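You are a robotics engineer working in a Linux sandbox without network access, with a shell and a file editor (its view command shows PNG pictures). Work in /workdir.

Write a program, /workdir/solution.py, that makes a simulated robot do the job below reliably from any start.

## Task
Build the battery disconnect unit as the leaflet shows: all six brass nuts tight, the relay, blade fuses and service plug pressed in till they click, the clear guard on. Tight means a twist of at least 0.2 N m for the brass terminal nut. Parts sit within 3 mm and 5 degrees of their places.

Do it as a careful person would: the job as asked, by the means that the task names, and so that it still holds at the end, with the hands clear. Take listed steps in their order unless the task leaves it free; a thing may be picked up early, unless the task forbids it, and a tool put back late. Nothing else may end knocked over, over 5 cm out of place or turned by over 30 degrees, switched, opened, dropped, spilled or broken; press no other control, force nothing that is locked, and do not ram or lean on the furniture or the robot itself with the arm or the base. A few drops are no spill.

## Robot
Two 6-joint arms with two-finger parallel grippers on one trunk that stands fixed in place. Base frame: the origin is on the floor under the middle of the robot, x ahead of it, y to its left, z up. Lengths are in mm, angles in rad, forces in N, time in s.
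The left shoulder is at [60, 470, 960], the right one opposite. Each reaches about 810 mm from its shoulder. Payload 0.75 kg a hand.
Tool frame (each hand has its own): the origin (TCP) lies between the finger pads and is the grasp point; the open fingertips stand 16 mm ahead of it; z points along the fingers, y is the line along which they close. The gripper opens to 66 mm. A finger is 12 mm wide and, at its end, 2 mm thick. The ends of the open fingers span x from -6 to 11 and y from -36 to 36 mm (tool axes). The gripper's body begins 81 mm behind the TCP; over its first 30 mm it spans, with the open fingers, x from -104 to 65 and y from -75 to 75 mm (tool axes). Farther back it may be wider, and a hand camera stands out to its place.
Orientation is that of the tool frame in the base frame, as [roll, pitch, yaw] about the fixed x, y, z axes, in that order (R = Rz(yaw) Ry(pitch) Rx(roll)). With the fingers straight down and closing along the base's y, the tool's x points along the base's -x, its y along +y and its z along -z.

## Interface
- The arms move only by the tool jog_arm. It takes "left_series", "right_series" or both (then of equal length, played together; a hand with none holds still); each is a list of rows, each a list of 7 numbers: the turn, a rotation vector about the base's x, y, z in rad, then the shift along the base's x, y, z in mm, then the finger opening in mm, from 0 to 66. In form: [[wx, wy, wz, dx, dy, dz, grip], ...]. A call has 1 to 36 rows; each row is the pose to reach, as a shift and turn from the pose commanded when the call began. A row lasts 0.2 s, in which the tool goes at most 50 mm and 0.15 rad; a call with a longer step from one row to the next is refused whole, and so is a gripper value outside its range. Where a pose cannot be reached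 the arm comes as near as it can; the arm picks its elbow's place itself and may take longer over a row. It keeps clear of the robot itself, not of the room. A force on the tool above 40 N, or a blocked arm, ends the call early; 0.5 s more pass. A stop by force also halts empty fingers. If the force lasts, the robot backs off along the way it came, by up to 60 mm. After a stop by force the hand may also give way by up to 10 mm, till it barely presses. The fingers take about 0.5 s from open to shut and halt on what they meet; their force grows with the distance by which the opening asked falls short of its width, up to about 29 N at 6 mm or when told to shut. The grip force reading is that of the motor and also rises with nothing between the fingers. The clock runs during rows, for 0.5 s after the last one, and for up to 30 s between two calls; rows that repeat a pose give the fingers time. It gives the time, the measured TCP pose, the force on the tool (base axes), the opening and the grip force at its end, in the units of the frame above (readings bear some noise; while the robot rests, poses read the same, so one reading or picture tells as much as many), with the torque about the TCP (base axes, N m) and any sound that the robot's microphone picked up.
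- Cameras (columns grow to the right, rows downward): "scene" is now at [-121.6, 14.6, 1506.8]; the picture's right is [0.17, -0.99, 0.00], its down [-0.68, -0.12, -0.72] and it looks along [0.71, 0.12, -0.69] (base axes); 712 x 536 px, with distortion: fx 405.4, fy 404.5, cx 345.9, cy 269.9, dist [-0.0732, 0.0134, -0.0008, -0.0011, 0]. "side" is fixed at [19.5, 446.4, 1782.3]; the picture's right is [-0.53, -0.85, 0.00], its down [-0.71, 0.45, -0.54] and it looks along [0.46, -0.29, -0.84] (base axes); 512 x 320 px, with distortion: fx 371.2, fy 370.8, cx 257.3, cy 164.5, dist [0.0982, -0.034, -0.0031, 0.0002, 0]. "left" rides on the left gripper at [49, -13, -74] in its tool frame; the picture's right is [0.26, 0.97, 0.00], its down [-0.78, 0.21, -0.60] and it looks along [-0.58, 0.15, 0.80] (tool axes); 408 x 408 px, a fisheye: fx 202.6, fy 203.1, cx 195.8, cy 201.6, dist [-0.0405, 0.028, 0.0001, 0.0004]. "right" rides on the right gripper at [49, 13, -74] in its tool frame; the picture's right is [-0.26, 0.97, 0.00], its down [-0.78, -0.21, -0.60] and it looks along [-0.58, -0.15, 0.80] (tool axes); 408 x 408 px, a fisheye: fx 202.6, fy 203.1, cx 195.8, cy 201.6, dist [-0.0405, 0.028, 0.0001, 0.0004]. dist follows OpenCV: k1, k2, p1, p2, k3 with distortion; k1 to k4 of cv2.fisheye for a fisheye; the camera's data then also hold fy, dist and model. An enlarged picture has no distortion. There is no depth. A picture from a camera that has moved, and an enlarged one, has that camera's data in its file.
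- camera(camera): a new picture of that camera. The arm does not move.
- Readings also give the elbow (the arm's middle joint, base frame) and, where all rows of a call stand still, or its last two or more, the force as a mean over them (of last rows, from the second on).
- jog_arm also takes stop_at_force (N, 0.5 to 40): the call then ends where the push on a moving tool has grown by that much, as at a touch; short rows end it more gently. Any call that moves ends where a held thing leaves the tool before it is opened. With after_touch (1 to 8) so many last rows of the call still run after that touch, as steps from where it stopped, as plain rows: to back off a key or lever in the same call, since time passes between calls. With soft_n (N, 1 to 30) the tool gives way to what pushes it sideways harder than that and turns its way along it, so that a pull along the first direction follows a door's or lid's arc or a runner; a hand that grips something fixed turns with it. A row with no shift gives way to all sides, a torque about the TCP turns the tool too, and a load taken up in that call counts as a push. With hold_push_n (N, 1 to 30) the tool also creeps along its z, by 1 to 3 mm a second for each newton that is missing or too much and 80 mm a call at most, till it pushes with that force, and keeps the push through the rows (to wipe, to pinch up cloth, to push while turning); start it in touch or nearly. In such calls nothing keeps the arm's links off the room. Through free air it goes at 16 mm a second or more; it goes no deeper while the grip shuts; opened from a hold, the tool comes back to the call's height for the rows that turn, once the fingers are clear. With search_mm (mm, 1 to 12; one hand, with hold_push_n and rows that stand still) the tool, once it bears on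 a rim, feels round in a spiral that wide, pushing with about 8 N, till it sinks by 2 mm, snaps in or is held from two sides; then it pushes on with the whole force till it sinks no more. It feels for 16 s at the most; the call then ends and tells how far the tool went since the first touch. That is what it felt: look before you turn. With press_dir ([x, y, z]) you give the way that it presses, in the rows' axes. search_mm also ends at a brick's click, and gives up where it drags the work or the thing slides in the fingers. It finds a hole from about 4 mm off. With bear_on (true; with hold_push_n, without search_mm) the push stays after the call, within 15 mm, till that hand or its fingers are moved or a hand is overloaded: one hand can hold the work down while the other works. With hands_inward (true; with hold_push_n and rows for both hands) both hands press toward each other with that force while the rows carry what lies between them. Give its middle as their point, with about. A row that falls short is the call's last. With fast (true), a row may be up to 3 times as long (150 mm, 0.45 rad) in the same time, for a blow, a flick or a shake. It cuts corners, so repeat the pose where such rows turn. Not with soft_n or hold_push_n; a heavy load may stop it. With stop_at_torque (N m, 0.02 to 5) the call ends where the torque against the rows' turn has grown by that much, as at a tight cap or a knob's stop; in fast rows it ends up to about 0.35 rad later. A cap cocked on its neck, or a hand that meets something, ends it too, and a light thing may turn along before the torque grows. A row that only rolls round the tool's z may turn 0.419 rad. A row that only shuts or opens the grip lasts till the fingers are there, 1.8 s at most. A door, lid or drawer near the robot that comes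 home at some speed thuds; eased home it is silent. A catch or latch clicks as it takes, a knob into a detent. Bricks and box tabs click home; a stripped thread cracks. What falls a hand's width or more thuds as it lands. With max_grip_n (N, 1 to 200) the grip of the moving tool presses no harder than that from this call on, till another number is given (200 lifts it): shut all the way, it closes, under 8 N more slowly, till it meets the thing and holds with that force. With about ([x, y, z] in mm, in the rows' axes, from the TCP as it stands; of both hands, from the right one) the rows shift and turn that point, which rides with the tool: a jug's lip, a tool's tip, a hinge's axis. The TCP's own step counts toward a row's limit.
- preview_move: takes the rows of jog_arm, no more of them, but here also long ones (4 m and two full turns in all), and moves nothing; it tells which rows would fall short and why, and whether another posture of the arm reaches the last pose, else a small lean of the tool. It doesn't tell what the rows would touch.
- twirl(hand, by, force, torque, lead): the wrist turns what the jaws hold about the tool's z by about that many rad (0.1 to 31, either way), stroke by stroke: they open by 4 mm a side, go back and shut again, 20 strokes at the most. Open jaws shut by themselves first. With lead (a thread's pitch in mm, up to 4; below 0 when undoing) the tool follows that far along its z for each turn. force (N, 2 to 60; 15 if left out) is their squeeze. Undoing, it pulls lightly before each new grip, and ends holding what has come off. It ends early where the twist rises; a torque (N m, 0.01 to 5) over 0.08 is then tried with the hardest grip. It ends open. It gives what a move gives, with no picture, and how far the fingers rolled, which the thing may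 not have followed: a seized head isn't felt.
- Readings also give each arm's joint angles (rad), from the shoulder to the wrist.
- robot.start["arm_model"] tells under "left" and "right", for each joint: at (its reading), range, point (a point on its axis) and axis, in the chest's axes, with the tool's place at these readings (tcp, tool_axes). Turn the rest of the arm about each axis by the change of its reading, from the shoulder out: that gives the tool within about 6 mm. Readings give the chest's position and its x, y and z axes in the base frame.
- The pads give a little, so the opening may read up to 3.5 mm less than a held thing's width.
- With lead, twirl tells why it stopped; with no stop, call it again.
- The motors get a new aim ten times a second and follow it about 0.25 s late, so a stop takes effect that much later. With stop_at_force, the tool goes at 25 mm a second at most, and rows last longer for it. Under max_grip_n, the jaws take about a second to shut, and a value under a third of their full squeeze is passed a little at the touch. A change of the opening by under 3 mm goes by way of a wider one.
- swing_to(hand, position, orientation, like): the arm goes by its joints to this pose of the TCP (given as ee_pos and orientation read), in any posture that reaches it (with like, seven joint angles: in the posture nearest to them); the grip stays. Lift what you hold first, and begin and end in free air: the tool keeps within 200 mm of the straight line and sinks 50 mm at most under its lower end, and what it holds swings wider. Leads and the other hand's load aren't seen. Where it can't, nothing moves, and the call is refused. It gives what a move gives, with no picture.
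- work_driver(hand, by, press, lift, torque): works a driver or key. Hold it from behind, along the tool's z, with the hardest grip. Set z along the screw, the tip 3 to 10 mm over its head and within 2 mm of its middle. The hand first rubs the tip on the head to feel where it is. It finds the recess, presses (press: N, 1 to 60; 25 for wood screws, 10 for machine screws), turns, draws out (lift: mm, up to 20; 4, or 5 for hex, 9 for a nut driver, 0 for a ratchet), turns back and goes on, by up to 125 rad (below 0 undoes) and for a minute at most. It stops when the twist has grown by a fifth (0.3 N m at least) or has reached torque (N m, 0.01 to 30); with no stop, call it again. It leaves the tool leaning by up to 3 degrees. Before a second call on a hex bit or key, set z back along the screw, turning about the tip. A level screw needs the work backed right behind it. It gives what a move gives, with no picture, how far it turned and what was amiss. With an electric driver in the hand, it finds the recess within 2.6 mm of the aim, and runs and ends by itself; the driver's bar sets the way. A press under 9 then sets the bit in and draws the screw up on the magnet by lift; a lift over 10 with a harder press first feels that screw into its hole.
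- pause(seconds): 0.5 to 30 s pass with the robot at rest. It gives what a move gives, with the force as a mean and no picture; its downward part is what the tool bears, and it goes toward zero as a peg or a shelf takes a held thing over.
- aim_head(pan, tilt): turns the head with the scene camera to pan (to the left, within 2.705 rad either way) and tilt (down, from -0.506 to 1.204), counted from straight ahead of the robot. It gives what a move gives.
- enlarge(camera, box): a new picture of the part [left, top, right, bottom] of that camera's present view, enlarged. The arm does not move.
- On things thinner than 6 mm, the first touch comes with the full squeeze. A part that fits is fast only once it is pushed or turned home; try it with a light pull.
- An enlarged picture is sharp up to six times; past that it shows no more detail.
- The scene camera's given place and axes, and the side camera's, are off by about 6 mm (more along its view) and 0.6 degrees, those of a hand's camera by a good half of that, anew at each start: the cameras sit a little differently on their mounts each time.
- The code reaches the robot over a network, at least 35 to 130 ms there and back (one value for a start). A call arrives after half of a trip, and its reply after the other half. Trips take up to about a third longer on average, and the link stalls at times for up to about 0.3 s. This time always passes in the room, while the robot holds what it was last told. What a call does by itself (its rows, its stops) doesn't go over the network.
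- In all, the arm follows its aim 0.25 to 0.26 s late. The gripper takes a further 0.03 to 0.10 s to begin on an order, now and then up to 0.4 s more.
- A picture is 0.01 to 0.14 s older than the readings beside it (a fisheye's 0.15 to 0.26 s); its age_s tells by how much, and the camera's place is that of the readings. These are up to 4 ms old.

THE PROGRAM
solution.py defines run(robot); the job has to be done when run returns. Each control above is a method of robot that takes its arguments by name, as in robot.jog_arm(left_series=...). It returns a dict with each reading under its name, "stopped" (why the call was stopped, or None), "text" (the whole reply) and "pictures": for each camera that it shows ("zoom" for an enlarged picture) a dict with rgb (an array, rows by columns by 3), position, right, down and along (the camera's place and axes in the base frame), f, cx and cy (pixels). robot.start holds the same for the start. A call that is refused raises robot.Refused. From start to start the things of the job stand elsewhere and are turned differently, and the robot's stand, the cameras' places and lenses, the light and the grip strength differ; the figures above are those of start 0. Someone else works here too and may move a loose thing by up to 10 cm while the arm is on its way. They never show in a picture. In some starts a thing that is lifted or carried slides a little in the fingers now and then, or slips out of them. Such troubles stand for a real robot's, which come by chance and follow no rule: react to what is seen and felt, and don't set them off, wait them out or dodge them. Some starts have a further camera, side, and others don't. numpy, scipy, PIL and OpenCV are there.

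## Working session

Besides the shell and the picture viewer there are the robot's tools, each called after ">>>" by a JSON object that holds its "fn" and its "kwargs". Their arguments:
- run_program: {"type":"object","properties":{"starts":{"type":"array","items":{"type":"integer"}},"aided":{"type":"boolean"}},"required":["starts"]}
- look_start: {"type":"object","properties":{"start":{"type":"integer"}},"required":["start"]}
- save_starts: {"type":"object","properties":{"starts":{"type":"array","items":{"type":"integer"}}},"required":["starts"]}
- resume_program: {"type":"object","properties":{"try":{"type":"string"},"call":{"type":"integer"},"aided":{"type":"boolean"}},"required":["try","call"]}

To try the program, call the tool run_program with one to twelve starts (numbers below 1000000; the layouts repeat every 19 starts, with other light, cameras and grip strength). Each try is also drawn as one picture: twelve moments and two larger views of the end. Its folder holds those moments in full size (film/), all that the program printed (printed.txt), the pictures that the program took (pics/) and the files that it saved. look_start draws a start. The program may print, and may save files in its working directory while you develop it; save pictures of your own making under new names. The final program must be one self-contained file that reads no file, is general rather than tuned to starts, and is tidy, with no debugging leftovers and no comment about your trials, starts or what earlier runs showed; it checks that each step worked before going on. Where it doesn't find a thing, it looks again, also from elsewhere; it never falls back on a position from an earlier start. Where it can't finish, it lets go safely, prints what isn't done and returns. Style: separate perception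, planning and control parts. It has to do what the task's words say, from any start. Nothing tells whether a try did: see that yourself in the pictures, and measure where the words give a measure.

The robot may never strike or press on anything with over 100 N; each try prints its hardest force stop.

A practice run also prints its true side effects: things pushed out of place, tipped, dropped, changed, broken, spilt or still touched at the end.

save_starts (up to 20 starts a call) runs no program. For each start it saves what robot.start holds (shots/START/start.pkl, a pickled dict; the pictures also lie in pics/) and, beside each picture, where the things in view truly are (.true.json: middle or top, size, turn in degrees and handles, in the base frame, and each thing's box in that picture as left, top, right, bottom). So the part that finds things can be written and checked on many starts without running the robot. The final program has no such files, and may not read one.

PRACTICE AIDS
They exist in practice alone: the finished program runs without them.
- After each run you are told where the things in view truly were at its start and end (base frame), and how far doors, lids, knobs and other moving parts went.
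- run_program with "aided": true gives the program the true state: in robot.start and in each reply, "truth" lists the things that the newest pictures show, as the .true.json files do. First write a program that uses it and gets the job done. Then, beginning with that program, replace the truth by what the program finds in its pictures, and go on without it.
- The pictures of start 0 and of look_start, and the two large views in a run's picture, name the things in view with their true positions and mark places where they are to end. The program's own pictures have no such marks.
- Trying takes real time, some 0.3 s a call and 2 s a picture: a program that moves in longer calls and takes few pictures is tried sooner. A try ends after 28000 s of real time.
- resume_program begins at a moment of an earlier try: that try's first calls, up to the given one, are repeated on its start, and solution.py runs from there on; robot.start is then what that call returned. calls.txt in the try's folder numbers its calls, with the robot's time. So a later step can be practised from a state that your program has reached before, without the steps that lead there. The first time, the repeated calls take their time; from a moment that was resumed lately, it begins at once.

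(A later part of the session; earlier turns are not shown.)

>>> {"fn": "run_program", "kwargs": {"starts": [149,132,133,134,135,136,137,138,139,140,141]}}

```text
start 149: the program ran to its end; ended at 2050 s after 1176 calls; force stops 0; side effects: none; picture: runs/053_start149/film.png
truly, at the start (base frame, mm): disconnect unit chassis middle [503.0, 75.0, 778.0], turned -90.0 degrees; contactor middle [698.0, -263.0, 765.0], turned -35.0 degrees; contactor middle [368.0, -428.0, 765.0], turned 18.0 degrees; main fuse middle [574.0, -253.0, 761.0], turned 91.0 degrees; current sensor middle [528.0, -298.0, 768.0], turned -90.0 degrees; barrier plate middle [469.0, 380.0, 780.0], turned -90.0 degrees; precharge resistor middle [366.0, -189.0, 757.0], turned -45.0 degrees; clear touch guard middle [576.0, 380.0, 795.0], turned -90.0 degrees; brass terminal nut middle [353.0, 401.0, 756.0], turned -140.0 degrees; brass terminal nut middle [355.0, 191.0, 748.0], turned 30.0 degrees; brass terminal nut middle [391.0, 582.0, 748.0], turned 109.0 degrees; brass terminal nut middle [304.0, 308.0, 748.0], turned 46.0 degrees; brass terminal nut middle [426.0, 243.0, 756.0], turned 139.0 degrees; brass terminal nut middle [298.0, 154.0, 748.0], turned 46.0 degrees; precharge relay middle [561.0, -392.0, 758.0], turned 29.0 degrees; yellow blade fuse middle [403.0, -319.0, 759.0], turned 158.0 degrees
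truly, at the end (base frame, mm): disconnect unit chassis middle [384.0, 78.0, 778.0], turned -90.0 degrees; contactor middle [456.0, 31.0, 781.0], turned 90.0 degrees; contactor middle [383.0, 30.0, 781.0], turned -90.0 degrees; main fuse middle [456.0, 124.0, 805.0], turned 89.0 degrees; current sensor middle [385.0, 126.0, 808.0], turned -90.0 degrees; barrier plate middle [420.0, 78.0, 788.0], turned -90.0 degrees; precharge resistor middle [309.0, 170.0, 765.0], turned 90.0 degrees; clear touch guard middle [421.0, 77.0, 803.0], turned -90.0 degrees; brass terminal nut middle [384.0, 173.0, 814.0], turned 65.0 degrees; brass terminal nut middle [384.0, -17.0, 811.0], turned -30.0 degrees; brass terminal nut middle [456.0, 173.0, 814.0], turned 96.0 degrees; brass terminal nut middle [384.0, 78.0, 814.0], turned 112.0 degrees; brass terminal nut middle [456.0, -17.0, 811.0], turned 123.0 degrees; brass terminal nut middle [456.0, 78.0, 814.0], turned -60.0 degrees; precharge relay middle [310.0, 104.0, 780.0], turned 90.0 degrees; yellow blade fuse middle [309.0, 64.0, 777.0], turned 91.0 degrees
Trouble: the fingers did not close on the green blade fuse.
The disconnect unit is built.

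start 132: the program ran to its end; ended at 2592 s after 1700 calls; force stops 14, the hardest at 40 N; side effects: none; picture: runs/053_start132/film.png
truly, at the start (base frame, mm): disconnect unit chassis middle [509.0, 77.0, 778.0], turned -88.0 degrees; contactor middle [603.0, -162.0, 773.0], turned -90.0 degrees; contactor middle [534.0, -384.0, 770.0], turned -157.0 degrees; main fuse middle [439.0, -171.0, 762.0], turned 87.0 degrees; current sensor middle [691.0, -343.0, 751.0], turned -98.0 degrees; barrier plate middle [469.0, 380.0, 780.0], turned -90.0 degrees; precharge resistor middle [300.0, -170.0, 749.0], turned -107.0 degrees; clear touch guard middle [617.0, 447.0, 793.0], turned 100.0 degrees; brass terminal nut middle [388.0, 530.0, 749.0], turned 180.0 degrees; brass terminal nut middle [328.0, 380.0, 756.0], turned -78.0 degrees; brass terminal nut middle [426.0, 360.0, 756.0], turned 127.0 degrees; brass terminal nut middle [331.0, 145.0, 748.0], turned 97.0 degrees; brass terminal nut middle [411.0, 466.0, 756.0], turned 121.0 degrees; brass terminal nut middle [465.0, 596.0, 748.0], turned 171.0 degrees; precharge relay middle [361.0, 70.0, 758.0], turned -162.0 degrees; yellow blade fuse middle [431.0, -269.0, 752.0], turned 10.0 degrees
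truly, at the end (base frame, mm): disconnect unit chassis middle [391.0, 77.0, 778.0], turned -88.0 degrees; contactor middle [465.0, 33.0, 781.0], turned -88.0 degrees; contactor middle [393.0, 30.0, 781.0], turned -87.0 degrees; main fuse middle [462.0, 127.0, 805.0], turned 92.0 degrees; current sensor middle [389.0, 125.0, 808.0], turned -87.0 degrees; barrier plate middle [427.0, 79.0, 788.0], turned -88.0 degrees; precharge resistor middle [313.0, 166.0, 765.0], turned -88.0 degrees; clear touch guard middle [428.0, 79.0, 803.0], turned 92.0 degrees; brass terminal nut middle [387.0, 172.0, 814.0], turned -134.0 degrees; brass terminal nut middle [391.0, 77.0, 814.0], turned 81.0 degrees; brass terminal nut middle [467.0, -15.0, 811.0], turned -6.0 degrees; brass terminal nut middle [395.0, -18.0, 811.0], turned 100.0 degrees; brass terminal nut middle [463.0, 80.0, 814.0], turned 111.0 degrees; brass terminal nut middle [459.0, 175.0, 814.0], turned -169.0 degrees; precharge relay middle [315.0, 100.0, 780.0], turned -87.0 degrees; yellow blade fuse middle [317.0, 60.0, 777.0], turned 92.0 degrees
Trouble: the nut is not where it was.
Trouble: the service plug did not go in.
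Trouble: the service plug does not sit in its place.
Trouble: the service plug does not sit in its place.
Trouble: the service plug is not where it was.
Trouble: the service plug does not sit in its place.
Trouble: the service plug does not sit in its place.
Trouble: the service plug does not sit in its place.
Trouble: the service plug does not sit in its place.
Giving up: the step failed again and again.
Not done: service plug.

start 133: the program ran to its end; ended at 2991 s after 1660 calls; force stops 3, the hardest at 40 N; side effects: none; picture: runs/053_start133/film.png
truly, at the start (base frame, mm): disconnect unit chassis middle [588.0, 76.0, 778.0], turned -88.0 degrees; contactor middle [703.0, -162.0, 773.0], turned -90.0 degrees; contactor middle [703.0, -298.0, 773.0], turned -90.0 degrees; main fuse middle [566.0, -408.0, 753.0], turned 20.0 degrees; current sensor middle [628.0, -298.0, 768.0], turned -90.0 degrees; barrier plate middle [569.0, 380.0, 780.0], turned -90.0 degrees; precharge resistor middle [428.0, -198.0, 757.0], turned -83.0 degrees; clear touch guard middle [676.0, 380.0, 795.0], turned -90.0 degrees; brass terminal nut middle [553.0, 530.0, 751.0], turned -11.0 degrees; brass terminal nut middle [473.0, 260.0, 756.0], turned 155.0 degrees; brass terminal nut middle [412.0, 151.0, 748.0], turned -79.0 degrees; brass terminal nut middle [466.0, 530.0, 749.0], turned -82.0 degrees; brass terminal nut middle [398.0, 313.0, 748.0], turned 39.0 degrees; brass terminal nut middle [417.0, 553.0, 748.0], turned -175.0 degrees; precharge relay middle [764.0, -340.0, 758.0], turned -170.0 degrees; yellow blade fuse middle [421.0, -279.0, 752.0], turned 0.0 degrees
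truly, at the end (base frame, mm): disconnect unit chassis middle [483.0, 66.0, 778.0], turned -91.0 degrees; contactor middle [482.0, 18.0, 781.0], turned -91.0 degrees; contactor middle [555.0, 19.0, 781.0], turned -91.0 degrees; main fuse middle [556.0, 114.0, 805.0], turned -91.0 degrees; current sensor middle [484.0, 113.0, 808.0], turned -91.0 degrees; barrier plate middle [519.0, 66.0, 788.0], turned -91.0 degrees; precharge resistor middle [410.0, 160.0, 765.0], turned 89.0 degrees; clear touch guard middle [519.0, 66.0, 803.0], turned -91.0 degrees; brass terminal nut middle [556.0, 160.0, 814.0], turned -178.0 degrees; brass terminal nut middle [553.0, -30.0, 811.0], turned 160.0 degrees; brass terminal nut middle [555.0, 65.0, 814.0], turned -108.0 degrees; brass terminal nut middle [483.0, 66.0, 814.0], turned 107.0 degrees; brass terminal nut middle [481.0, -29.0, 811.0], turned 119.0 degrees; brass terminal nut middle [484.0, 161.0, 814.0], turned -145.0 degrees; precharge relay middle [408.0, 94.0, 780.0], turned -91.0 degrees; yellow blade fuse middle [407.0, 53.0, 778.0], turned 89.0 degrees
Trouble: the right arm was stopped: stopped in row 13 (right hand): the force on the tool passed its limit at 40 N (the readings are from after the stop); the commanded pose is now the measured one.
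Trouble: the relay has to be taken anew, to go in a quarter turn round.
The disconnect unit is built.

start 134: the program ran to its end; ended at 1028 s after 723 calls; force stops 0; side effects: none; picture: runs/053_start134/film.png
truly, at the start (base frame, mm): disconnect unit chassis middle [553.0, 25.0, 778.0], turned -90.0 degrees; contactor middle [676.0, -234.0, 773.0], turned 5.0 degrees; contactor middle [719.0, -348.0, 770.0], turned -47.0 degrees; main fuse middle [578.0, -212.0, 764.0], turned -90.0 degrees; current sensor middle [551.0, -433.0, 756.0], turned -21.0 degrees; barrier plate middle [519.0, 330.0, 780.0], turned -90.0 degrees; precharge resistor middle [376.0, -33.0, 749.0], turned -5.0 degrees; clear touch guard middle [626.0, 330.0, 795.0], turned -90.0 degrees; brass terminal nut middle [388.0, 321.0, 756.0], turned -89.0 degrees; brass terminal nut middle [407.0, 451.0, 756.0], turned -44.0 degrees; brass terminal nut middle [404.0, 45.0, 748.0], turned 108.0 degrees; brass terminal nut middle [469.0, 211.0, 756.0], turned -11.0 degrees; brass terminal nut middle [374.0, 124.0, 748.0], turned 178.0 degrees; brass terminal nut middle [342.0, 177.0, 748.0], turned -172.0 degrees; precharge relay middle [363.0, -357.0, 758.0], turned 112.0 degrees; yellow blade fuse middle [521.0, -185.0, 752.0], turned -170.0 degrees
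truly, at the end (base frame, mm): disconnect unit chassis middle [404.0, 44.0, 780.0], turned -77.0 degrees; contactor middle [485.0, 15.0, 783.0], turned 103.0 degrees; contactor middle [416.0, -3.0, 783.0], turned 104.0 degrees; main fuse middle [464.0, 106.0, 808.0], turned -77.0 degrees; current sensor middle [394.0, 89.0, 811.0], turned 104.0 degrees; barrier plate middle [518.0, 330.0, 780.0], turned -90.0 degrees; precharge resistor middle [377.0, 525.0, 749.0], turned -149.0 degrees; clear touch guard middle [626.0, 330.0, 795.0], turned -90.0 degrees; brass terminal nut middle [388.0, 322.0, 756.0], turned -89.0 degrees; brass terminal nut middle [407.0, 452.0, 756.0], turned -44.0 degrees; brass terminal nut middle [437.0, 265.0, 756.0], turned -165.0 degrees; brass terminal nut middle [468.0, 212.0, 756.0], turned -10.0 degrees; brass terminal nut middle [452.0, 153.0, 818.0], turned -155.0 degrees; brass terminal nut middle [456.0, 324.0, 756.0], turned 165.0 degrees; precharge relay middle [363.0, -357.0, 758.0], turned 112.0 degrees; yellow blade fuse middle [521.0, -185.0, 752.0], turned -170.0 degrees
Trouble: the back left nut does not sit in its place.
Trouble: the left hand did not get to where it was sent.
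Trouble: the left hand did not get to where it was sent.
Trouble: the left hand did not get to where it was sent.
Trouble: the left hand did not get to where it was sent.
Trouble: the nut slipped from the left hand.
Trouble: the back left nut did not get tight.
Trouble: the left hand did not get to where it was sent.
Trouble: the back left nut did not get tight.
Trouble: the back left nut did not get tight.
Trouble: the back left nut did not get tight.
Trouble: the back left nut did not get tight.
Trouble: the back left nut did not get tight.
Trouble: the back left nut did not get tight.
Giving up: the step failed again and again.
Not done: back left nut tight, back middle nut, back middle nut tight, back right nut, back right nut tight, front left nut, front left nut tight, front middle nut, front middle nut tight, front right nut, front right nut tight, barrier plate, relay, resistor, yellow blade fuse, green blade fuse, blue blade fuse, guard, service plug.

start 135: the program ran to its end; ended at 1878 s after 1065 calls; force stops 0; side effects: none; picture: runs/053_start135/film.png
truly, at the start (base frame, mm): disconnect unit chassis middle [510.0, 15.0, 778.0], turned -92.0 degrees; contactor middle [603.0, -212.0, 773.0], turned -90.0 degrees; contactor middle [616.0, -401.0, 773.0], turned 73.0 degrees; main fuse middle [702.0, -281.0, 753.0], turned 160.0 degrees; current sensor middle [528.0, -348.0, 768.0], turned -90.0 degrees; barrier plate middle [469.0, 330.0, 780.0], turned -90.0 degrees; precharge resistor middle [441.0, -486.0, 749.0], turned -177.0 degrees; clear touch guard middle [576.0, 330.0, 795.0], turned -90.0 degrees; brass terminal nut middle [437.0, 485.0, 752.0], turned 175.0 degrees; brass terminal nut middle [346.0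, 329.0, 756.0], turned -54.0 degrees; brass terminal nut middle [298.0, 158.0, 748.0], turned 90.0 degrees; brass terminal nut middle [358.0, 441.0, 756.0], turned -45.0 degrees; brass terminal nut middle [307.0, 264.0, 748.0], turned -117.0 degrees; brass terminal nut middle [341.0, 57.0, 748.0], turned 94.0 degrees; precharge relay middle [345.0, -315.0, 766.0], turned -125.0 degrees; yellow blade fuse middle [364.0, -411.0, 752.0], turned -99.0 degrees
truly, at the end (base frame, mm): disconnect unit chassis middle [388.0, 16.0, 778.0], turned -92.0 degrees; contactor middle [387.0, -31.0, 781.0], turned -92.0 degrees; contactor middle [459.0, -34.0, 781.0], turned 88.0 degrees; main fuse middle [463.0, 60.0, 805.0], turned -92.0 degrees; current sensor middle [391.0, 64.0, 808.0], turned -92.0 degrees; barrier plate middle [424.0, 13.0, 788.0], turned 88.0 degrees; precharge resistor middle [317.0, 111.0, 765.0], turned 88.0 degrees; clear touch guard middle [425.0, 14.0, 803.0], turned -92.0 degrees; brass terminal nut middle [464.0, 108.0, 814.0], turned -84.0 degrees; brass terminal nut middle [388.0, 16.0, 814.0], turned 44.0 degrees; brass terminal nut middle [460.0, 13.0, 814.0], turned 12.0 degrees; brass terminal nut middle [392.0, 111.0, 814.0], turned -37.0 degrees; brass terminal nut middle [385.0, -79.0, 811.0], turned -58.0 degrees; brass terminal nut middle [457.0, -82.0, 811.0], turned -178.0 degrees; precharge relay middle [315.0, 45.0, 780.0], turned 88.0 degrees; yellow blade fuse middle [313.0, 4.0, 777.0], turned -91.0 degrees
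Trouble: the relay has to be taken anew, to go in a quarter turn round.
The disconnect unit is built.

start 136: the program ran to its end; ended at 1950 s after 1081 calls; force stops 0; side effects: none; picture: runs/053_start136/film.png
truly, at the start (base frame, mm): disconnect unit chassis middle [503.0, -25.0, 778.0], turned -90.0 degrees; contactor middle [531.0, -544.0, 765.0], turned 8.0 degrees; contactor middle [619.0, -373.0, 773.0], turned -65.0 degrees; main fuse middle [561.0, -238.0, 761.0], turned 20.0 degrees; current sensor middle [497.0, -372.0, 761.0], turned -70.0 degrees; barrier plate middle [469.0, 280.0, 780.0], turned -90.0 degrees; precharge resistor middle [303.0, -146.0, 749.0], turned -61.0 degrees; clear touch guard middle [604.0, 347.0, 794.0], turned 94.0 degrees; brass terminal nut middle [598.0, 146.0, 756.0], turned 90.0 degrees; brass terminal nut middle [397.0, 416.0, 756.0], turned 45.0 degrees; brass terminal nut middle [323.0, 75.0, 748.0], turned -105.0 degrees; brass terminal nut middle [312.0, 446.0, 748.0], turned 29.0 degrees; brass terminal nut middle [327.0, 298.0, 756.0], turned -26.0 degrees; brass terminal nut middle [312.0, 246.0, 749.0], turned 100.0 degrees; precharge relay middle [357.0, -39.0, 758.0], turned -113.0 degrees; yellow blade fuse middle [417.0, -489.0, 747.0], turned -93.0 degrees
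truly, at the end (base frame, mm): disconnect unit chassis middle [385.0, -26.0, 778.0], turned -89.0 degrees; contactor middle [386.0, -73.0, 781.0], turned 91.0 degrees; contactor middle [458.0, -73.0, 781.0], turned 91.0 degrees; main fuse middle [456.0, 22.0, 805.0], turned 91.0 degrees; current sensor middle [384.0, 23.0, 808.0], turned -90.0 degrees; barrier plate middle [421.0, -25.0, 788.0], turned -89.0 degrees; precharge resistor middle [309.0, 66.0, 765.0], turned 91.0 degrees; clear touch guard middle [421.0, -25.0, 803.0], turned 91.0 degrees; brass terminal nut middle [386.0, -121.0, 811.0], turned 13.0 degrees; brass terminal nut middle [456.0, 70.0, 814.0], turned 127.0 degrees; brass terminal nut middle [458.0, -120.0, 811.0], turned 7.0 degrees; brass terminal nut middle [384.0, 69.0, 814.0], turned 22.0 degrees; brass terminal nut middle [457.0, -25.0, 814.0], turned -17.0 degrees; brass terminal nut middle [385.0, -26.0, 814.0], turned 134.0 degrees; precharge relay middle [310.0, -1.0, 780.0], turned 91.0 degrees; yellow blade fuse middle [310.0, -41.0, 777.0], turned -89.0 degrees
Trouble: the main fuse slipped from the right hand.
Trouble: the resistor slipped from the right hand.
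The disconnect unit is built.

start 137: the program ran to its end; ended at 1888 s after 1071 calls; force stops 1, the hardest at 40 N; side effects: none; picture: runs/053_start137/film.png
truly, at the start (base frame, mm): disconnect unit chassis middle [492.0, -27.0, 778.0], turned -90.0 degrees; contactor middle [603.0, -262.0, 773.0], turned -90.0 degrees; contactor middle [705.0, -360.0, 765.0], turned -53.0 degrees; main fuse middle [528.0, -262.0, 764.0], turned -90.0 degrees; current sensor middle [361.0, -455.0, 759.0], turned -179.0 degrees; barrier plate middle [469.0, 280.0, 780.0], turned -90.0 degrees; precharge resistor middle [351.0, -80.0, 749.0], turned 99.0 degrees; clear touch guard middle [656.0, 312.0, 795.0], turned 156.0 degrees; brass terminal nut middle [310.0, 168.0, 749.0], turned 11.0 degrees; brass terminal nut middle [426.0, 182.0, 756.0], turned 160.0 degrees; brass terminal nut middle [294.0, 246.0, 748.0], turned 121.0 degrees; brass terminal nut middle [319.0, 16.0, 748.0], turned 157.0 degrees; brass terminal nut middle [300.0, 335.0, 752.0], turned 92.0 degrees; brass terminal nut middle [523.0, 172.0, 756.0], turned -82.0 degrees; precharge relay middle [373.0, -294.0, 763.0], turned 52.0 degrees; yellow blade fuse middle [532.0, -494.0, 744.0], turned 129.0 degrees
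truly, at the end (base frame, mm): disconnect unit chassis middle [386.0, -27.0, 778.0], turned -89.0 degrees; contactor middle [386.0, -75.0, 781.0], turned -89.0 degrees; contactor middle [459.0, -74.0, 781.0], turned 91.0 degrees; main fuse middle [458.0, 21.0, 805.0], turned -89.0 degrees; current sensor middle [384.0, 20.0, 808.0], turned 91.0 degrees; barrier plate middle [422.0, -27.0, 788.0], turned -89.0 degrees; precharge resistor middle [308.0, 64.0, 765.0], turned 92.0 degrees; clear touch guard middle [423.0, -27.0, 803.0], turned 91.0 degrees; brass terminal nut middle [388.0, -122.0, 811.0], turned 101.0 degrees; brass terminal nut middle [456.0, 69.0, 814.0], turned 12.0 degrees; brass terminal nut middle [386.0, -27.0, 814.0], turned -172.0 degrees; brass terminal nut middle [460.0, -121.0, 811.0], turned 66.0 degrees; brass terminal nut middle [384.0, 68.0, 814.0], turned 81.0 degrees; brass terminal nut middle [458.0, -26.0, 814.0], turned -74.0 degrees; precharge relay middle [310.0, -3.0, 780.0], turned -89.0 degrees; yellow blade fuse middle [311.0, -43.0, 778.0], turned -89.0 degrees
The disconnect unit is built.

start 138: the program ran to its end; ended at 2503 s after 1376 calls; force stops 1, the hardest at 40 N; side effects: none; picture: runs/053_start138/film.png
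truly, at the start (base frame, mm): disconnect unit chassis middle [553.0, -25.0, 778.0], turned -90.0 degrees; contactor middle [578.0, -536.0, 765.0], turned -145.0 degrees; contactor middle [653.0, -398.0, 773.0], turned -90.0 degrees; main fuse middle [741.0, -410.0, 753.0], turned -84.0 degrees; current sensor middle [398.0, -468.0, 759.0], turned -31.0 degrees; barrier plate middle [519.0, 280.0, 780.0], turned -90.0 degrees; precharge resistor middle [384.0, 20.0, 749.0], turned 146.0 degrees; clear touch guard middle [689.0, 342.0, 795.0], turned -6.0 degrees; brass terminal nut middle [362.0, 287.0, 749.0], turned 106.0 degrees; brass terminal nut middle [356.0, 87.0, 748.0], turned -146.0 degrees; brass terminal nut middle [376.0, 435.0, 752.0], turned 27.0 degrees; brass terminal nut middle [330.0, 160.0, 748.0], turned -45.0 degrees; brass terminal nut middle [467.0, 153.0, 756.0], turned 146.0 degrees; brass terminal nut middle [616.0, 224.0, 756.0], turned 64.0 degrees; precharge relay middle [651.0, -293.0, 766.0], turned -157.0 degrees; yellow blade fuse middle [546.0, -245.0, 752.0], turned -133.0 degrees
truly, at the end (base frame, mm): disconnect unit chassis middle [434.0, -25.0, 778.0], turned -90.0 degrees; contactor middle [434.0, -72.0, 781.0], turned -90.0 degrees; contactor middle [507.0, -72.0, 781.0], turned -90.0 degrees; main fuse middle [507.0, 22.0, 805.0], turned 90.0 degrees; current sensor middle [435.0, 22.0, 808.0], turned -90.0 degrees; barrier plate middle [470.0, -26.0, 788.0], turned -90.0 degrees; precharge resistor middle [360.0, 66.0, 765.0], turned 90.0 degrees; clear touch guard middle [471.0, -26.0, 803.0], turned -90.0 degrees; brass terminal nut middle [434.0, -25.0, 814.0], turned -173.0 degrees; brass terminal nut middle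 [506.0, -26.0, 814.0], turned -114.0 degrees; brass terminal nut middle [506.0, 69.0, 814.0], turned -171.0 degrees; brass terminal nut middle [434.0, -120.0, 811.0], turned 152.0 degrees; brass terminal nut middle [506.0, -120.0, 811.0], turned -48.0 degrees; brass terminal nut middle [434.0, 70.0, 814.0], turned -110.0 degrees; precharge relay middle [360.0, 0.0, 780.0], turned -90.0 degrees; yellow blade fuse middle [360.0, -39.0, 777.0], turned -89.0 degrees
Trouble: the contactor slipped from the right hand.
Trouble: the right arm was stopped: stopped in row 24 (right hand): the force on the tool passed its limit at 40 N (the readings are from after the stop); the commanded pose is now the measured one.
The disconnect unit is built.

start 139: the program ran to its end; ended at 2046 s after 1164 calls; force stops 0; side effects: none; picture: runs/053_start139/film.png
truly, at the start (base frame, mm): disconnect unit chassis middle [499.0, 23.0, 778.0], turned -94.0 degrees; contactor middle [603.0, -212.0, 773.0], turned -90.0 degrees; contactor middle [646.0, -371.0, 773.0], turned 105.0 degrees; main fuse middle [528.0, -212.0, 764.0], turned -90.0 degrees; current sensor middle [528.0, -348.0, 768.0], turned -90.0 degrees; barrier plate middle [469.0, 330.0, 780.0], turned -90.0 degrees; precharge resistor middle [381.0, -473.0, 749.0], turned 73.0 degrees; clear touch guard middle [627.0, 395.0, 794.0], turned -107.0 degrees; brass terminal nut middle [423.0, 211.0, 756.0], turned 89.0 degrees; brass terminal nut middle [405.0, 264.0, 756.0], turned -102.0 degrees; brass terminal nut middle [313.0, 220.0, 749.0], turned 1.0 degrees; brass terminal nut middle [299.0, 432.0, 748.0], turned 57.0 degrees; brass terminal nut middle [429.0, 340.0, 756.0],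 turned -108.0 degrees; brass terminal nut middle [341.0, 13.0, 748.0], turned -129.0 degrees; precharge relay middle [372.0, -310.0, 766.0], turned 173.0 degrees; yellow blade fuse middle [434.0, -195.0, 752.0], turned -20.0 degrees
truly, at the end (base frame, mm): disconnect unit chassis middle [393.0, 22.0, 778.0], turned -96.0 degrees; contactor middle [387.0, -25.0, 781.0], turned -96.0 degrees; contactor middle [460.0, -32.0, 781.0], turned 84.0 degrees; main fuse middle [470.0, 62.0, 805.0], turned -95.0 degrees; current sensor middle [398.0, 70.0, 808.0], turned -96.0 degrees; barrier plate middle [429.0, 18.0, 788.0], turned -96.0 degrees; precharge resistor middle [328.0, 122.0, 765.0], turned 85.0 degrees; clear touch guard middle [429.0, 18.0, 803.0], turned 84.0 degrees; brass terminal nut middle [465.0, 15.0, 814.0], turned -29.0 degrees; brass terminal nut middle [393.0, 22.0, 814.0], turned -26.0 degrees; brass terminal nut middle [384.0, -72.0, 811.0], turned -70.0 degrees; brass terminal nut middle [402.0, 117.0, 814.0], turned -74.0 degrees; brass terminal nut middle [474.0, 110.0, 814.0], turned -177.0 degrees; brass terminal nut middle [455.0, -79.0, 811.0], turned 179.0 degrees; precharge relay middle [321.0, 56.0, 780.0], turned 84.0 degrees; yellow blade fuse middle [317.0, 16.0, 777.0], turned 85.0 degrees
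Trouble: the nut is not where it was.
Trouble: the front right nut does not sit in its place.
Trouble: the front right nut did not get tight.
The disconnect unit is built.

start 140: the program ran to its end; ended at 1857 s after 1083 calls; force stops 0; side effects: none; picture: runs/053_start140/film.png
truly, at the start (base frame, mm): disconnect unit chassis middle [498.0, 76.0, 778.0], turned -90.0 degrees; contactor middle [603.0, -162.0, 773.0], turned -90.0 degrees; contactor middle [444.0, -358.0, 773.0], turned -76.0 degrees; main fuse middle [633.0, -361.0, 761.0], turned 18.0 degrees; current sensor middle [669.0, -226.0, 755.0], turned -97.0 degrees; barrier plate middle [469.0, 380.0, 780.0], turned -90.0 degrees; precharge resistor middle [342.0, 108.0, 749.0], turned 75.0 degrees; clear touch guard middle [576.0, 380.0, 795.0], turned -90.0 degrees; brass terminal nut middle [329.0, 183.0, 748.0], turned 71.0 degrees; brass terminal nut middle [293.0, 348.0, 748.0], turned 146.0 degrees; brass terminal nut middle [351.0, 320.0, 756.0], turned 117.0 degrees; brass terminal nut middle [389.0, 542.0, 752.0], turned 7.0 degrees; brass terminal nut middle [356.0, 256.0, 756.0], turned -75.0 degrees; brass terminal nut middle [338.0, 416.0, 756.0], turned 61.0 degrees; precharge relay middle [351.0, -12.0, 758.0], turned 72.0 degrees; yellow blade fuse middle [580.0, -252.0, 752.0], turned 170.0 degrees
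truly, at the end (base frame, mm): disconnect unit chassis middle [384.0, 77.0, 778.0], turned -91.0 degrees; contactor middle [456.0, 29.0, 781.0], turned -91.0 degrees; contactor middle [384.0, 30.0, 781.0], turned 89.0 degrees; main fuse middle [457.0, 122.0, 805.0], turned 88.0 degrees; current sensor middle [385.0, 125.0, 808.0], turned -91.0 degrees; barrier plate middle [420.0, 75.0, 788.0], turned -91.0 degrees; precharge resistor middle [311.0, 170.0, 765.0], turned -91.0 degrees; clear touch guard middle [420.0, 76.0, 803.0], turned -91.0 degrees; brass terminal nut middle [456.0, 75.0, 814.0], turned 39.0 degrees; brass terminal nut middle [384.0, 77.0, 814.0], turned -81.0 degrees; brass terminal nut middle [382.0, -18.0, 811.0], turned -112.0 degrees; brass terminal nut middle [458.0, 170.0, 814.0], turned 150.0 degrees; brass terminal nut middle [454.0, -20.0, 811.0], turned 3.0 degrees; brass terminal nut middle [386.0, 172.0, 814.0], turned -141.0 degrees; precharge relay middle [310.0, 104.0, 780.0], turned -91.0 degrees; yellow blade fuse middle [308.0, 64.0, 777.0], turned 89.0 degrees
The disconnect unit is built.

start 141: the program ran to its end; ended at 3090 s after 1727 calls; force stops 2, the hardest at 40 N; side effects: none; picture: runs/053_start141/film.png
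truly, at the start (base frame, mm): disconnect unit chassis middle [577.0, 18.0, 778.0], turned -90.0 degrees; contactor middle [703.0, -212.0, 773.0], turned -90.0 degrees; contactor middle [768.0, -358.0, 770.0], turned -167.0 degrees; main fuse middle [558.0, -452.0, 753.0], turned -165.0 degrees; current sensor middle [628.0, -348.0, 768.0], turned -90.0 degrees; barrier plate middle [569.0, 330.0, 780.0], turned -90.0 degrees; precharge resistor middle [611.0, -208.0, 757.0], turned 141.0 degrees; clear touch guard middle [736.0, 348.0, 795.0], turned 169.0 degrees; brass terminal nut middle [406.0, 255.0, 748.0], turned 142.0 degrees; brass terminal nut middle [397.0, 132.0, 748.0], turned -120.0 degrees; brass terminal nut middle [522.0, 293.0, 756.0], turned 22.0 degrees; brass terminal nut middle [470.0, 194.0, 756.0], turned 19.0 degrees; brass terminal nut middle [424.0, 46.0, 748.0], turned -113.0 degrees; brass terminal nut middle [516.0, 484.0, 752.0], turned 7.0 degrees; precharge relay middle [510.0, -337.0, 766.0], turned 170.0 degrees; yellow blade fuse middle [465.0, -323.0, 752.0], turned -8.0 degrees
truly, at the end (base frame, mm): disconnect unit chassis middle [485.0, 15.0, 778.0], turned -88.0 degrees; contactor middle [486.0, -32.0, 781.0], turned -88.0 degrees; contactor middle [558.0, -30.0, 781.0], turned -88.0 degrees; main fuse middle [556.0, 64.0, 805.0], turned -89.0 degrees; current sensor middle [484.0, 62.0, 808.0], turned -89.0 degrees; barrier plate middle [521.0, 15.0, 788.0], turned -88.0 degrees; precharge resistor middle [408.0, 105.0, 765.0], turned -88.0 degrees; clear touch guard middle [521.0, 16.0, 803.0], turned 92.0 degrees; brass terminal nut middle [485.0, 15.0, 814.0], turned -106.0 degrees; brass terminal nut middle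 [482.0, 110.0, 814.0], turned -76.0 degrees; brass terminal nut middle [557.0, 17.0, 814.0], turned -31.0 degrees; brass terminal nut middle [559.0, -78.0, 811.0], turned -59.0 degrees; brass terminal nut middle [487.0, -80.0, 811.0], turned -168.0 degrees; brass terminal nut middle [554.0, 112.0, 814.0], turned -109.0 degrees; precharge relay middle [409.0, 39.0, 780.0], turned -88.0 degrees; yellow blade fuse middle [410.0, -1.0, 777.0], turned 92.0 degrees
Trouble: the resistor is not where it was.
Trouble: the contactor slipped from the right hand.
The disconnect unit is built.
```

```bash
cd /workdir; for d in runs/053_start*; do echo $d $(ls -l --time-style=+%H:%M -tr $d/pics | sed -n '2p;$p' | awk '{print $6}') $(stat -c %y $d/film.png | cut -c12-16); done; ls runs/053_start134 runs/053_start134/film; grep -n "" runs/053_start132/calls.txt | sed -n '1,3p' | cut -c1-300; grep -n "limit" runs/053_start132/calls.txt | cut -c1-160
```

```text
runs/053_start132 00:00 00:00 00:00
runs/053_start133 00:00 00:00 00:00
runs/053_start134 00:00 00:00 00:00
runs/053_start135 00:00 00:00 00:00
runs/053_start136 00:00 00:00 00:00
runs/053_start137 00:00 00:00 00:00
runs/053_start138 00:00 00:00 00:00
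runs/053_start139 00:00 00:00 00:00
runs/053_start140 00:00 00:00 00:00
runs/053_start141 00:00 00:00 00:00
runs/053_start149 00:00 00:00 00:00
runs/053_start134:
calls.txt
film
film.png
pics
printed.txt
solution.py

runs/053_start134/film:
00_0s.png
01_46s.png
02_100s.png
03_132s.png
04_192s.png
05_281s.png
06_397s.png
07_560s.png
08_730s.png
09_836s.png
10_930s.png
11_1028s.png
1:1 0.8 s swing_to
2:2 1.5 s swing_to
3:3 4.7 s jog_arm
```

View /workdir/runs/053_start134/film.png

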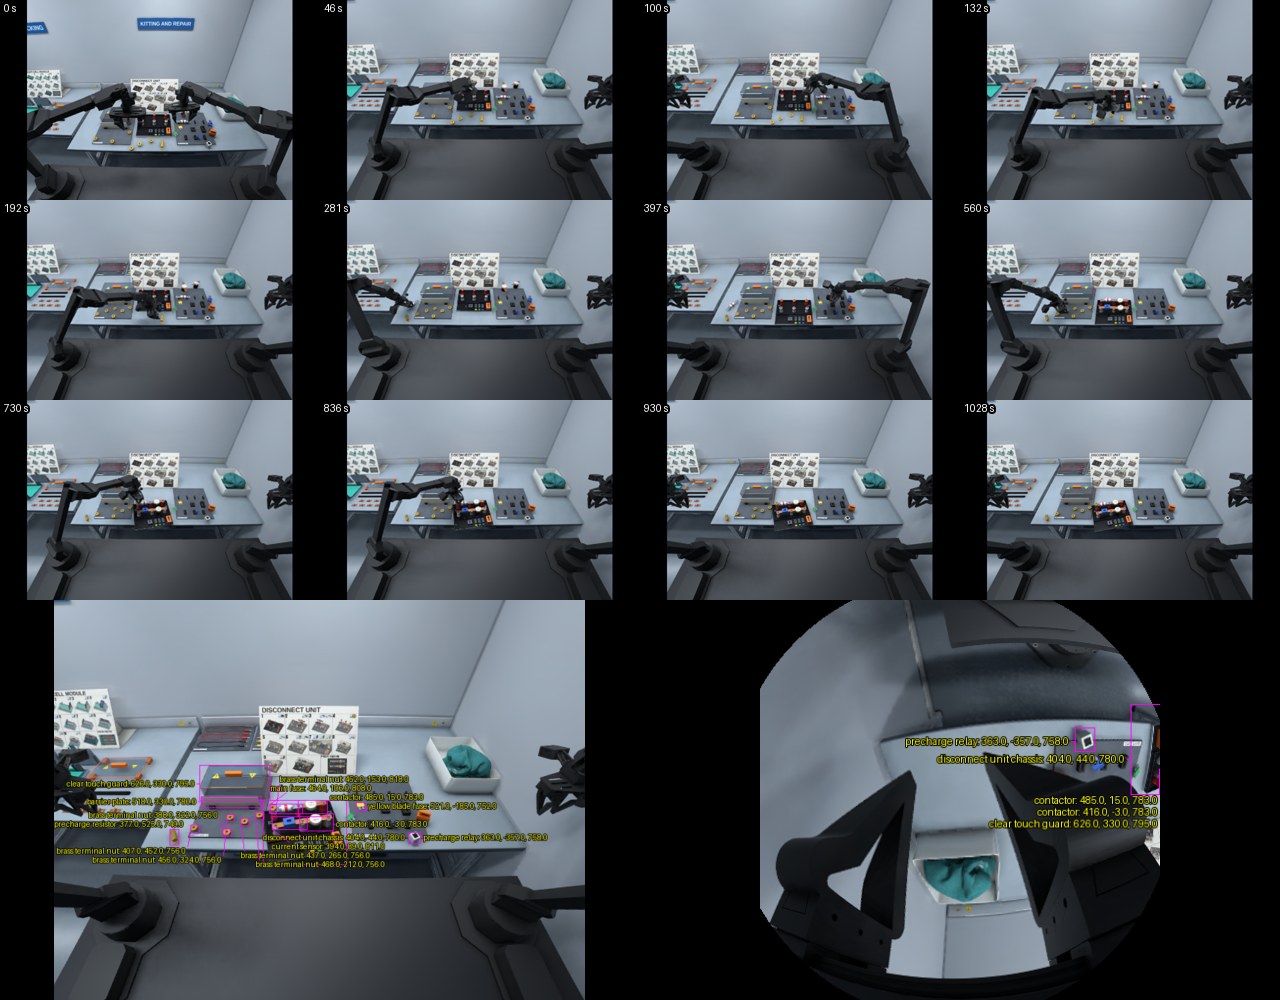

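View /workdir/runs/053_start132/film.png

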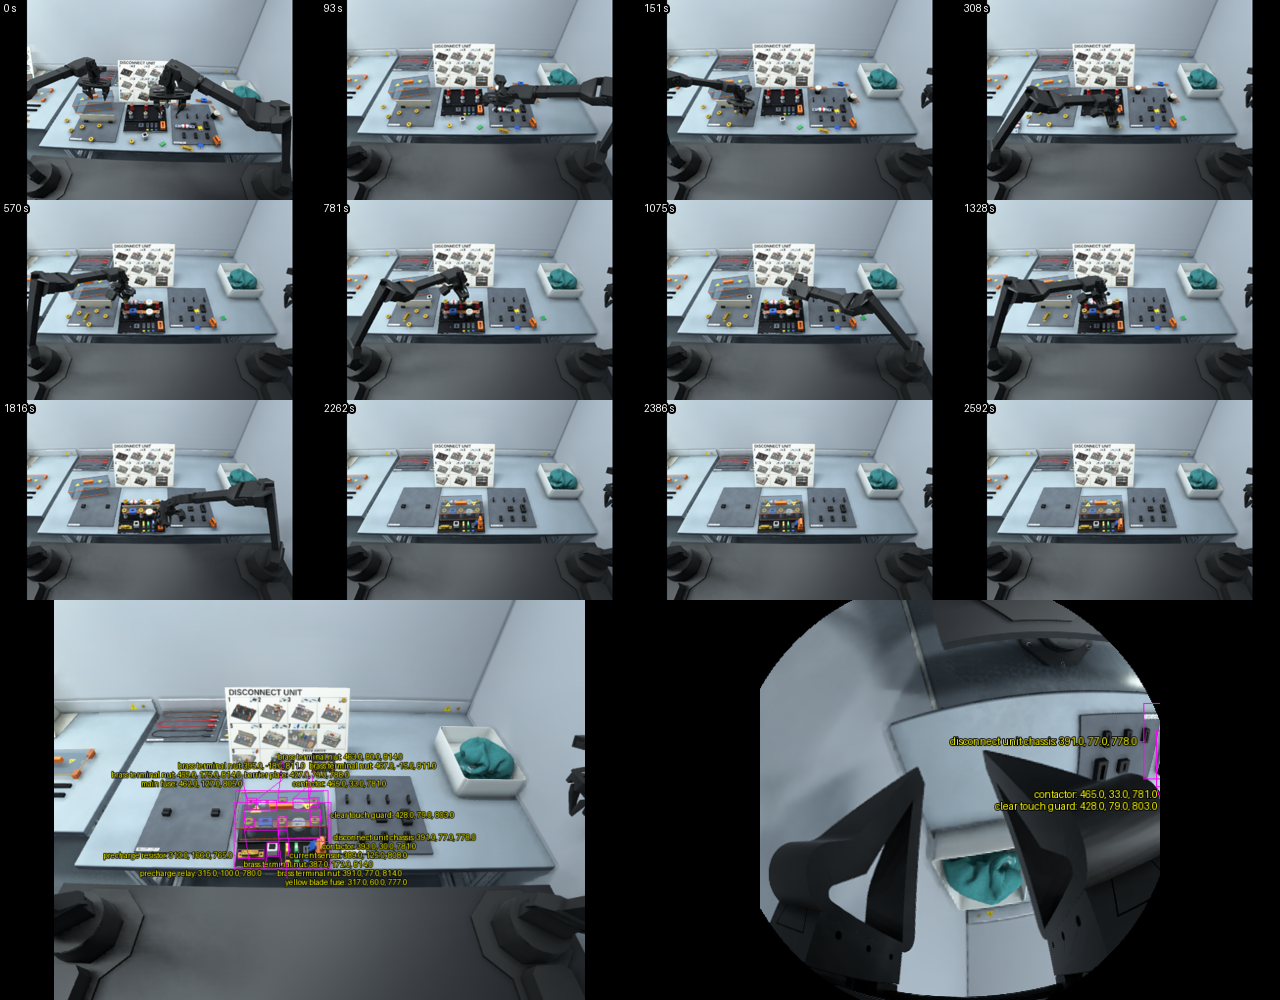

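```bash
cd /workdir; awk '$2>560 && $2<800 {printf "%s:%d:%s ",$1,$2,substr($4,1,3)}' runs/053_start134/calls.txt; echo; ls runs/053_start134/pics | grep png | tr '\n' ' ' | cut -c1-200; echo; ls runs/053_start134/pics | wc -l;  awk '$2>2000 && $2<2400 {printf "%s:%d:%s ",$1,$2,substr($4,1,3)}' runs/053_start132/calls.txt | sed 's/[0-9]*:[0-9]*:enl /e/g'; cat dev/inspset.py | head -30; sed -n '/^def plug/,/^$/p;/PLUG/p' src/d_models.py
```

```text
344:560:jog 345:561:jog 346:562:jog 347:562:enl 348:562:enl 349:571:jog 350:578:jog 351:580:jog 352:580:enl 353:580:enl 354:582:jog 355:582:enl 356:582:cam 357:582:enl 358:584:jog 359:586:jog 360:588:jog 361:589:jog 362:591:jog 363:593:jog 364:595:jog 365:596:jog 366:598:jog 367:599:jog 368:600:jog 369:602:jog 370:602:enl 371:602:enl 372:603:jog 373:605:jog 374:612:jog 375:612:enl 376:612:cam 377:612:enl 378:612:enl 379:612:enl 380:612:enl 381:612:enl 382:612:enl 383:612:enl 384:612:enl 385:612:enl 386:612:enl 387:614:enl 388:620:jog 389:621:enl 390:621:enl 391:624:jog 392:625:jog 393:627:jog 394:628:jog 395:630:jog 396:631:jog 397:633:jog 398:634:swi 399:635:swi 400:637:jog 401:639:jog 402:646:jog 403:646:enl 404:646:enl 405:651:jog 406:651:enl 407:656:jog 408:657:cam 409:657:enl 410:657:enl 411:657:enl 412:657:enl 413:657:enl 414:657:enl 415:657:enl 416:657:enl 417:657:enl 418:657:enl 419:658:enl 420:663:jog 421:663:enl 422:663:enl 423:665:jog 424:666:jog 425:667:jog 426:671:jog 427:672:jog 428:676:jog 429:677:jog 430:678:jog 431:681:jog 432:683:jog 433:687:jog 434:688:jog 435:689:jog 436:692:jog 437:694:jog 438:697:jog 439:699:jog 440:700:jog 441:701:jog 442:704:jog 443:705:jog 444:709:jog 445:710:jog 446:711:jog 447:712:jog 448:716:jog 449:717:jog 450:720:jog 451:721:jog 452:722:jog 453:725:jog 454:726:jog 455:730:jog 456:731:jog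 457:732:jog 458:733:jog 459:735:jog 460:736:swi 461:737:swi 462:738:jog 463:744:jog 464:745:jog 465:750:jog 466:751:swi 467:752:swi 468:753:jog 469:755:jog 470:755:enl 471:755:enl 472:757:jog 473:759:jog 474:763:jog 475:763:enl 476:764:cam 477:764:enl 478:764:enl 479:764:enl 480:764:enl 481:764:enl 482:764:enl 483:764:enl 484:764:enl 485:764:enl 486:764:enl 487:770:jog 488:770:enl 489:770:enl 490:772:jog 491:773:jog 492:774:jog 493:776:jog 494:777:swi 495:778:swi 496:779:jog 497:782:jog 498:784:jog 499:785:jog 500:787:jog 501:792:jog 502:792:enl 503:792:cam 504:792:enl 505:792:enl 506:792:enl 507:792:enl 508:792:enl 509:792:enl 510:792:enl 511:792:enl 512:792:enl 513:792:enl 514:799:jog 515:799:enl 516:799:enl 
000_left.png 000_right.png 000_scene.png 000_side.png 008_scene.png 009_zoom.png 010_zoom.png 011_zoom.png 012_zoom.png 013_zoom.png 014_zoom.png 015_zoom.png 016_zoom.png 017_zoom.png 018_zoom.png 02

656
1215:2004:jog 1216:2010:jog ee1219:2013:jog 1220:2014:jog 1221:2016:jog ee1224:2021:jog e1226:2021:cam eeeeeeeeeeeeeeeeeee1246:2028:jog ee1249:2031:jog 1250:2031:jog 1251:2033:jog ee1254:2041:jog 1255:2048:jog e1257:2050:jog 1258:2050:cam 1259:2052:jog 1260:2054:jog 1261:2056:jog 1262:2058:jog 1263:2061:jog 1264:2064:jog 1265:2065:swi 1266:2066:swi 1267:2068:jog 1268:2069:jog e1270:2071:jog 1271:2071:cam 1272:2072:jog 1273:2072:cam 1274:2074:jog 1275:2076:jog 1276:2078:jog 1277:2081:jog 1278:2084:jog 1279:2088:jog 1280:2088:swi 1281:2089:swi 1282:2091:jog 1283:2092:jog e1285:2094:jog 1286:2094:cam 1287:2096:jog 1288:2098:jog 1289:2100:jog 1290:2103:jog 1291:2106:jog 1292:2109:jog 1293:2113:jog 1294:2113:swi 1295:2114:swi 1296:2115:jog 1297:2116:jog 1298:2118:jog e1300:2119:jog 1301:2121:jog 1302:2127:jog e1304:2127:cam eeeeeeeeeeeeeeeeeee1324:2135:jog ee1327:2142:jog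 e1329:2144:jog e1331:2147:jog 1332:2148:jog 1333:2150:jog e1335:2152:jog e1337:2153:jog 1338:2153:cam 1339:2156:jog 1340:2157:jog 1341:2159:jog 1342:2161:jog 1343:2163:jog 1344:2164:jog 1345:2166:jog 1346:2168:jog 1347:2170:jog 1348:2171:jog 1349:2173:jog 1350:2175:jog 1351:2176:jog e1353:2178:jog 1354:2179:cam e1356:2180:jog 1357:2180:cam e1359:2182:jog 1360:2182:cam e1362:2185:jog 1363:2187:jog 1364:2189:jog 1365:2192:jog 1366:2195:jog 1367:2199:jog 1368:2202:jog 1369:2203:swi 1370:2204:swi 1371:2206:jog 1372:2207:jog ee1375:2209:jog 1376:2209:cam e1378:2211:jog 1379:2211:cam 1380:2212:jog 1381:2212:cam 1382:2215:jog 1383:2217:jog 1384:2219:jog 1385:2222:jog 1386:2223:swi 1387:2224:swi 1388:2225:jog 1389:2227:jog ee1392:2229:jog 1393:2229:cam 1394:2231:jog 1395:2233:jog 1396:2235:jog 1397:2238:jog 1398:2241:jog 1399:2244:jog 1400:2248:jog 1401:2249:jog 1402:2250:jog 1403:2252:jog ee1406:2253:jog 1407:2255:jog 1408:2261:jog e1410:2262:cam eeeeeeeeeeeeeeeeeee1430:2272:jog e1432:2280:jog 1433:2281:jog eeee1438:2283:jog 1439:2285:jog 1440:2293:jog e1442:2298:jog e1444:2308:jog 1445:2308:cam eeeeeeeeeeeeeeeeeee1465:2316:jog ee1468:2319:jog ee1471:2323:jog 1472:2324:jog 1473:2326:jog ee1476:2328:jog ee1479:2329:jog 1480:2330:cam e1482:2332:jog 1483:2334:jog 1484:2336:jog 1485:2338:jog 1486:2341:jog 1487:2344:jog 1488:2348:jog 1489:2349:swi 1490:2350:swi 1491:2351:jog 1492:2353:jog ee1495:2354:jog 1496:2354:cam e1498:2357:jog 1499:2358:jog 1500:2360:jog 1501:2363:jog 1502:2366:jog 1503:2369:jog 1504:2372:jog 1505:2373:swi 1506:2374:swi 1507:2375:jog 1508:2376:jog 1509:2377:jog ee1512:2379:jog 1513:2380:jog 1514:2385:jog e1516:2386:cam eeeeeeeeeeeeeeeeeee1536:2393:jog ee1539:2396:jog 1540:2397:jog 1541:2399:jog ee"""the hand pictures that were taken for inspect, with calibrated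 poses"""
from rig import *
import json,re
def load_shot(d,call):
    calls=[int(l.split()[0]) for l in open(d+'/calls.txt') if l.split()[-1] in('enlarge','camera')]
    fs=sorted((f for f in glob.glob(d+'/pics/*.json') if '/000_' not in f and 'true' not in f),key=lambda f:int(f.split('/')[-1].split('_')[0]))
    if len(fs)!=len(calls) or call not in calls: print('count',d,len(fs),len(calls),call in calls); return None
    f=[fs[calls.index(call)]]
    s=json.load(open(f[0])); s['rgb']=cv2.imread(f[0][:-4]+'png')[...,::-1].copy(); return s
def cases(pattern,kind='nut'):
    for d in sorted(glob.glob(pattern)):
        L=open(d+'/printed.txt').read().split('\n'); cks=sorted(glob.glob(d+'/ck_*.pkl'))
        for i,l in enumerate(L):
            m=re.match(r'\[(\d+) .*\] take '+kind+' ',l); bad=False
            if l.startswith(f'Trouble: the {kind} is not where it was.'): m=re.match(r'\[(\d+) ',L[i+1]); bad=True
            if not m: continue
            call=int(m.group(1)); ck=[c for c in cks if int(c.split('ck_')[1][:4])<call][-1]
            w=restore(None,os.path.abspath(ck)); s=load_shot(d,call)
            if s is None: continue
            T=Picture.stated_pose(s)
            best=[]
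            for a in w.arms:
                q=a.chain.solve(T@inverse(a.model.camera)); best.append((norm(a.chain.pose(q)[:3,3]-(T@inverse(a.model.camera))[:3,3])+abs(q[3])*.01,a,q))
            side=re.search(r' (left|right) off',l); a,q=[b[1:] for b in best if b[1].side==side.group(1)][0] if side else min(best,key=lambda b:b[0])[1:]
            eye=a.model.pose(q)@a.model.mount(); pic=Picture(s,Frame(eye))
            ray=pic.rays(pic.size/2)[0]
            ts=[t for t in w.world.things if t.kind.name==kind and not t.place]
            t=min(ts,key=lambda t:norm(np.cross(t.middle()-eye[:3,3],ray))); miss=norm(np.cross(t.middle()-eye[:3,3],ray))
            yield d,call,bad,w,a,q,pic,t,miss
def plug_pieces():
    pieces = [box(span(0, 23.7), span(0, 47.6), (15.8, 35.8), "orange", 3.2), box(span(0, 13.8), span(0, 39.5), (32.8, 55.8), "orange", 3.2)]
    slots = [Piece([(x, y, z) for y, z in ((-11.7, 43), (11.7, 43), (11.7, 49), (-11.7, 49))], "black", face=(np.sign(x), 0, 0)) for x in span(0, 13.8)]
    return pieces + slots + blades(9.8, 4.3, 17.9, 15.8, "copper")

PLUG = Kind("service plug", plug_pieces(), (("orange", 12),))
PARTS = [CONTACTOR, SENSOR, MAIN_FUSE, NUT, BARRIER, RELAY, RESISTOR, *BLADE_FUSES, GUARD, PLUG]
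```

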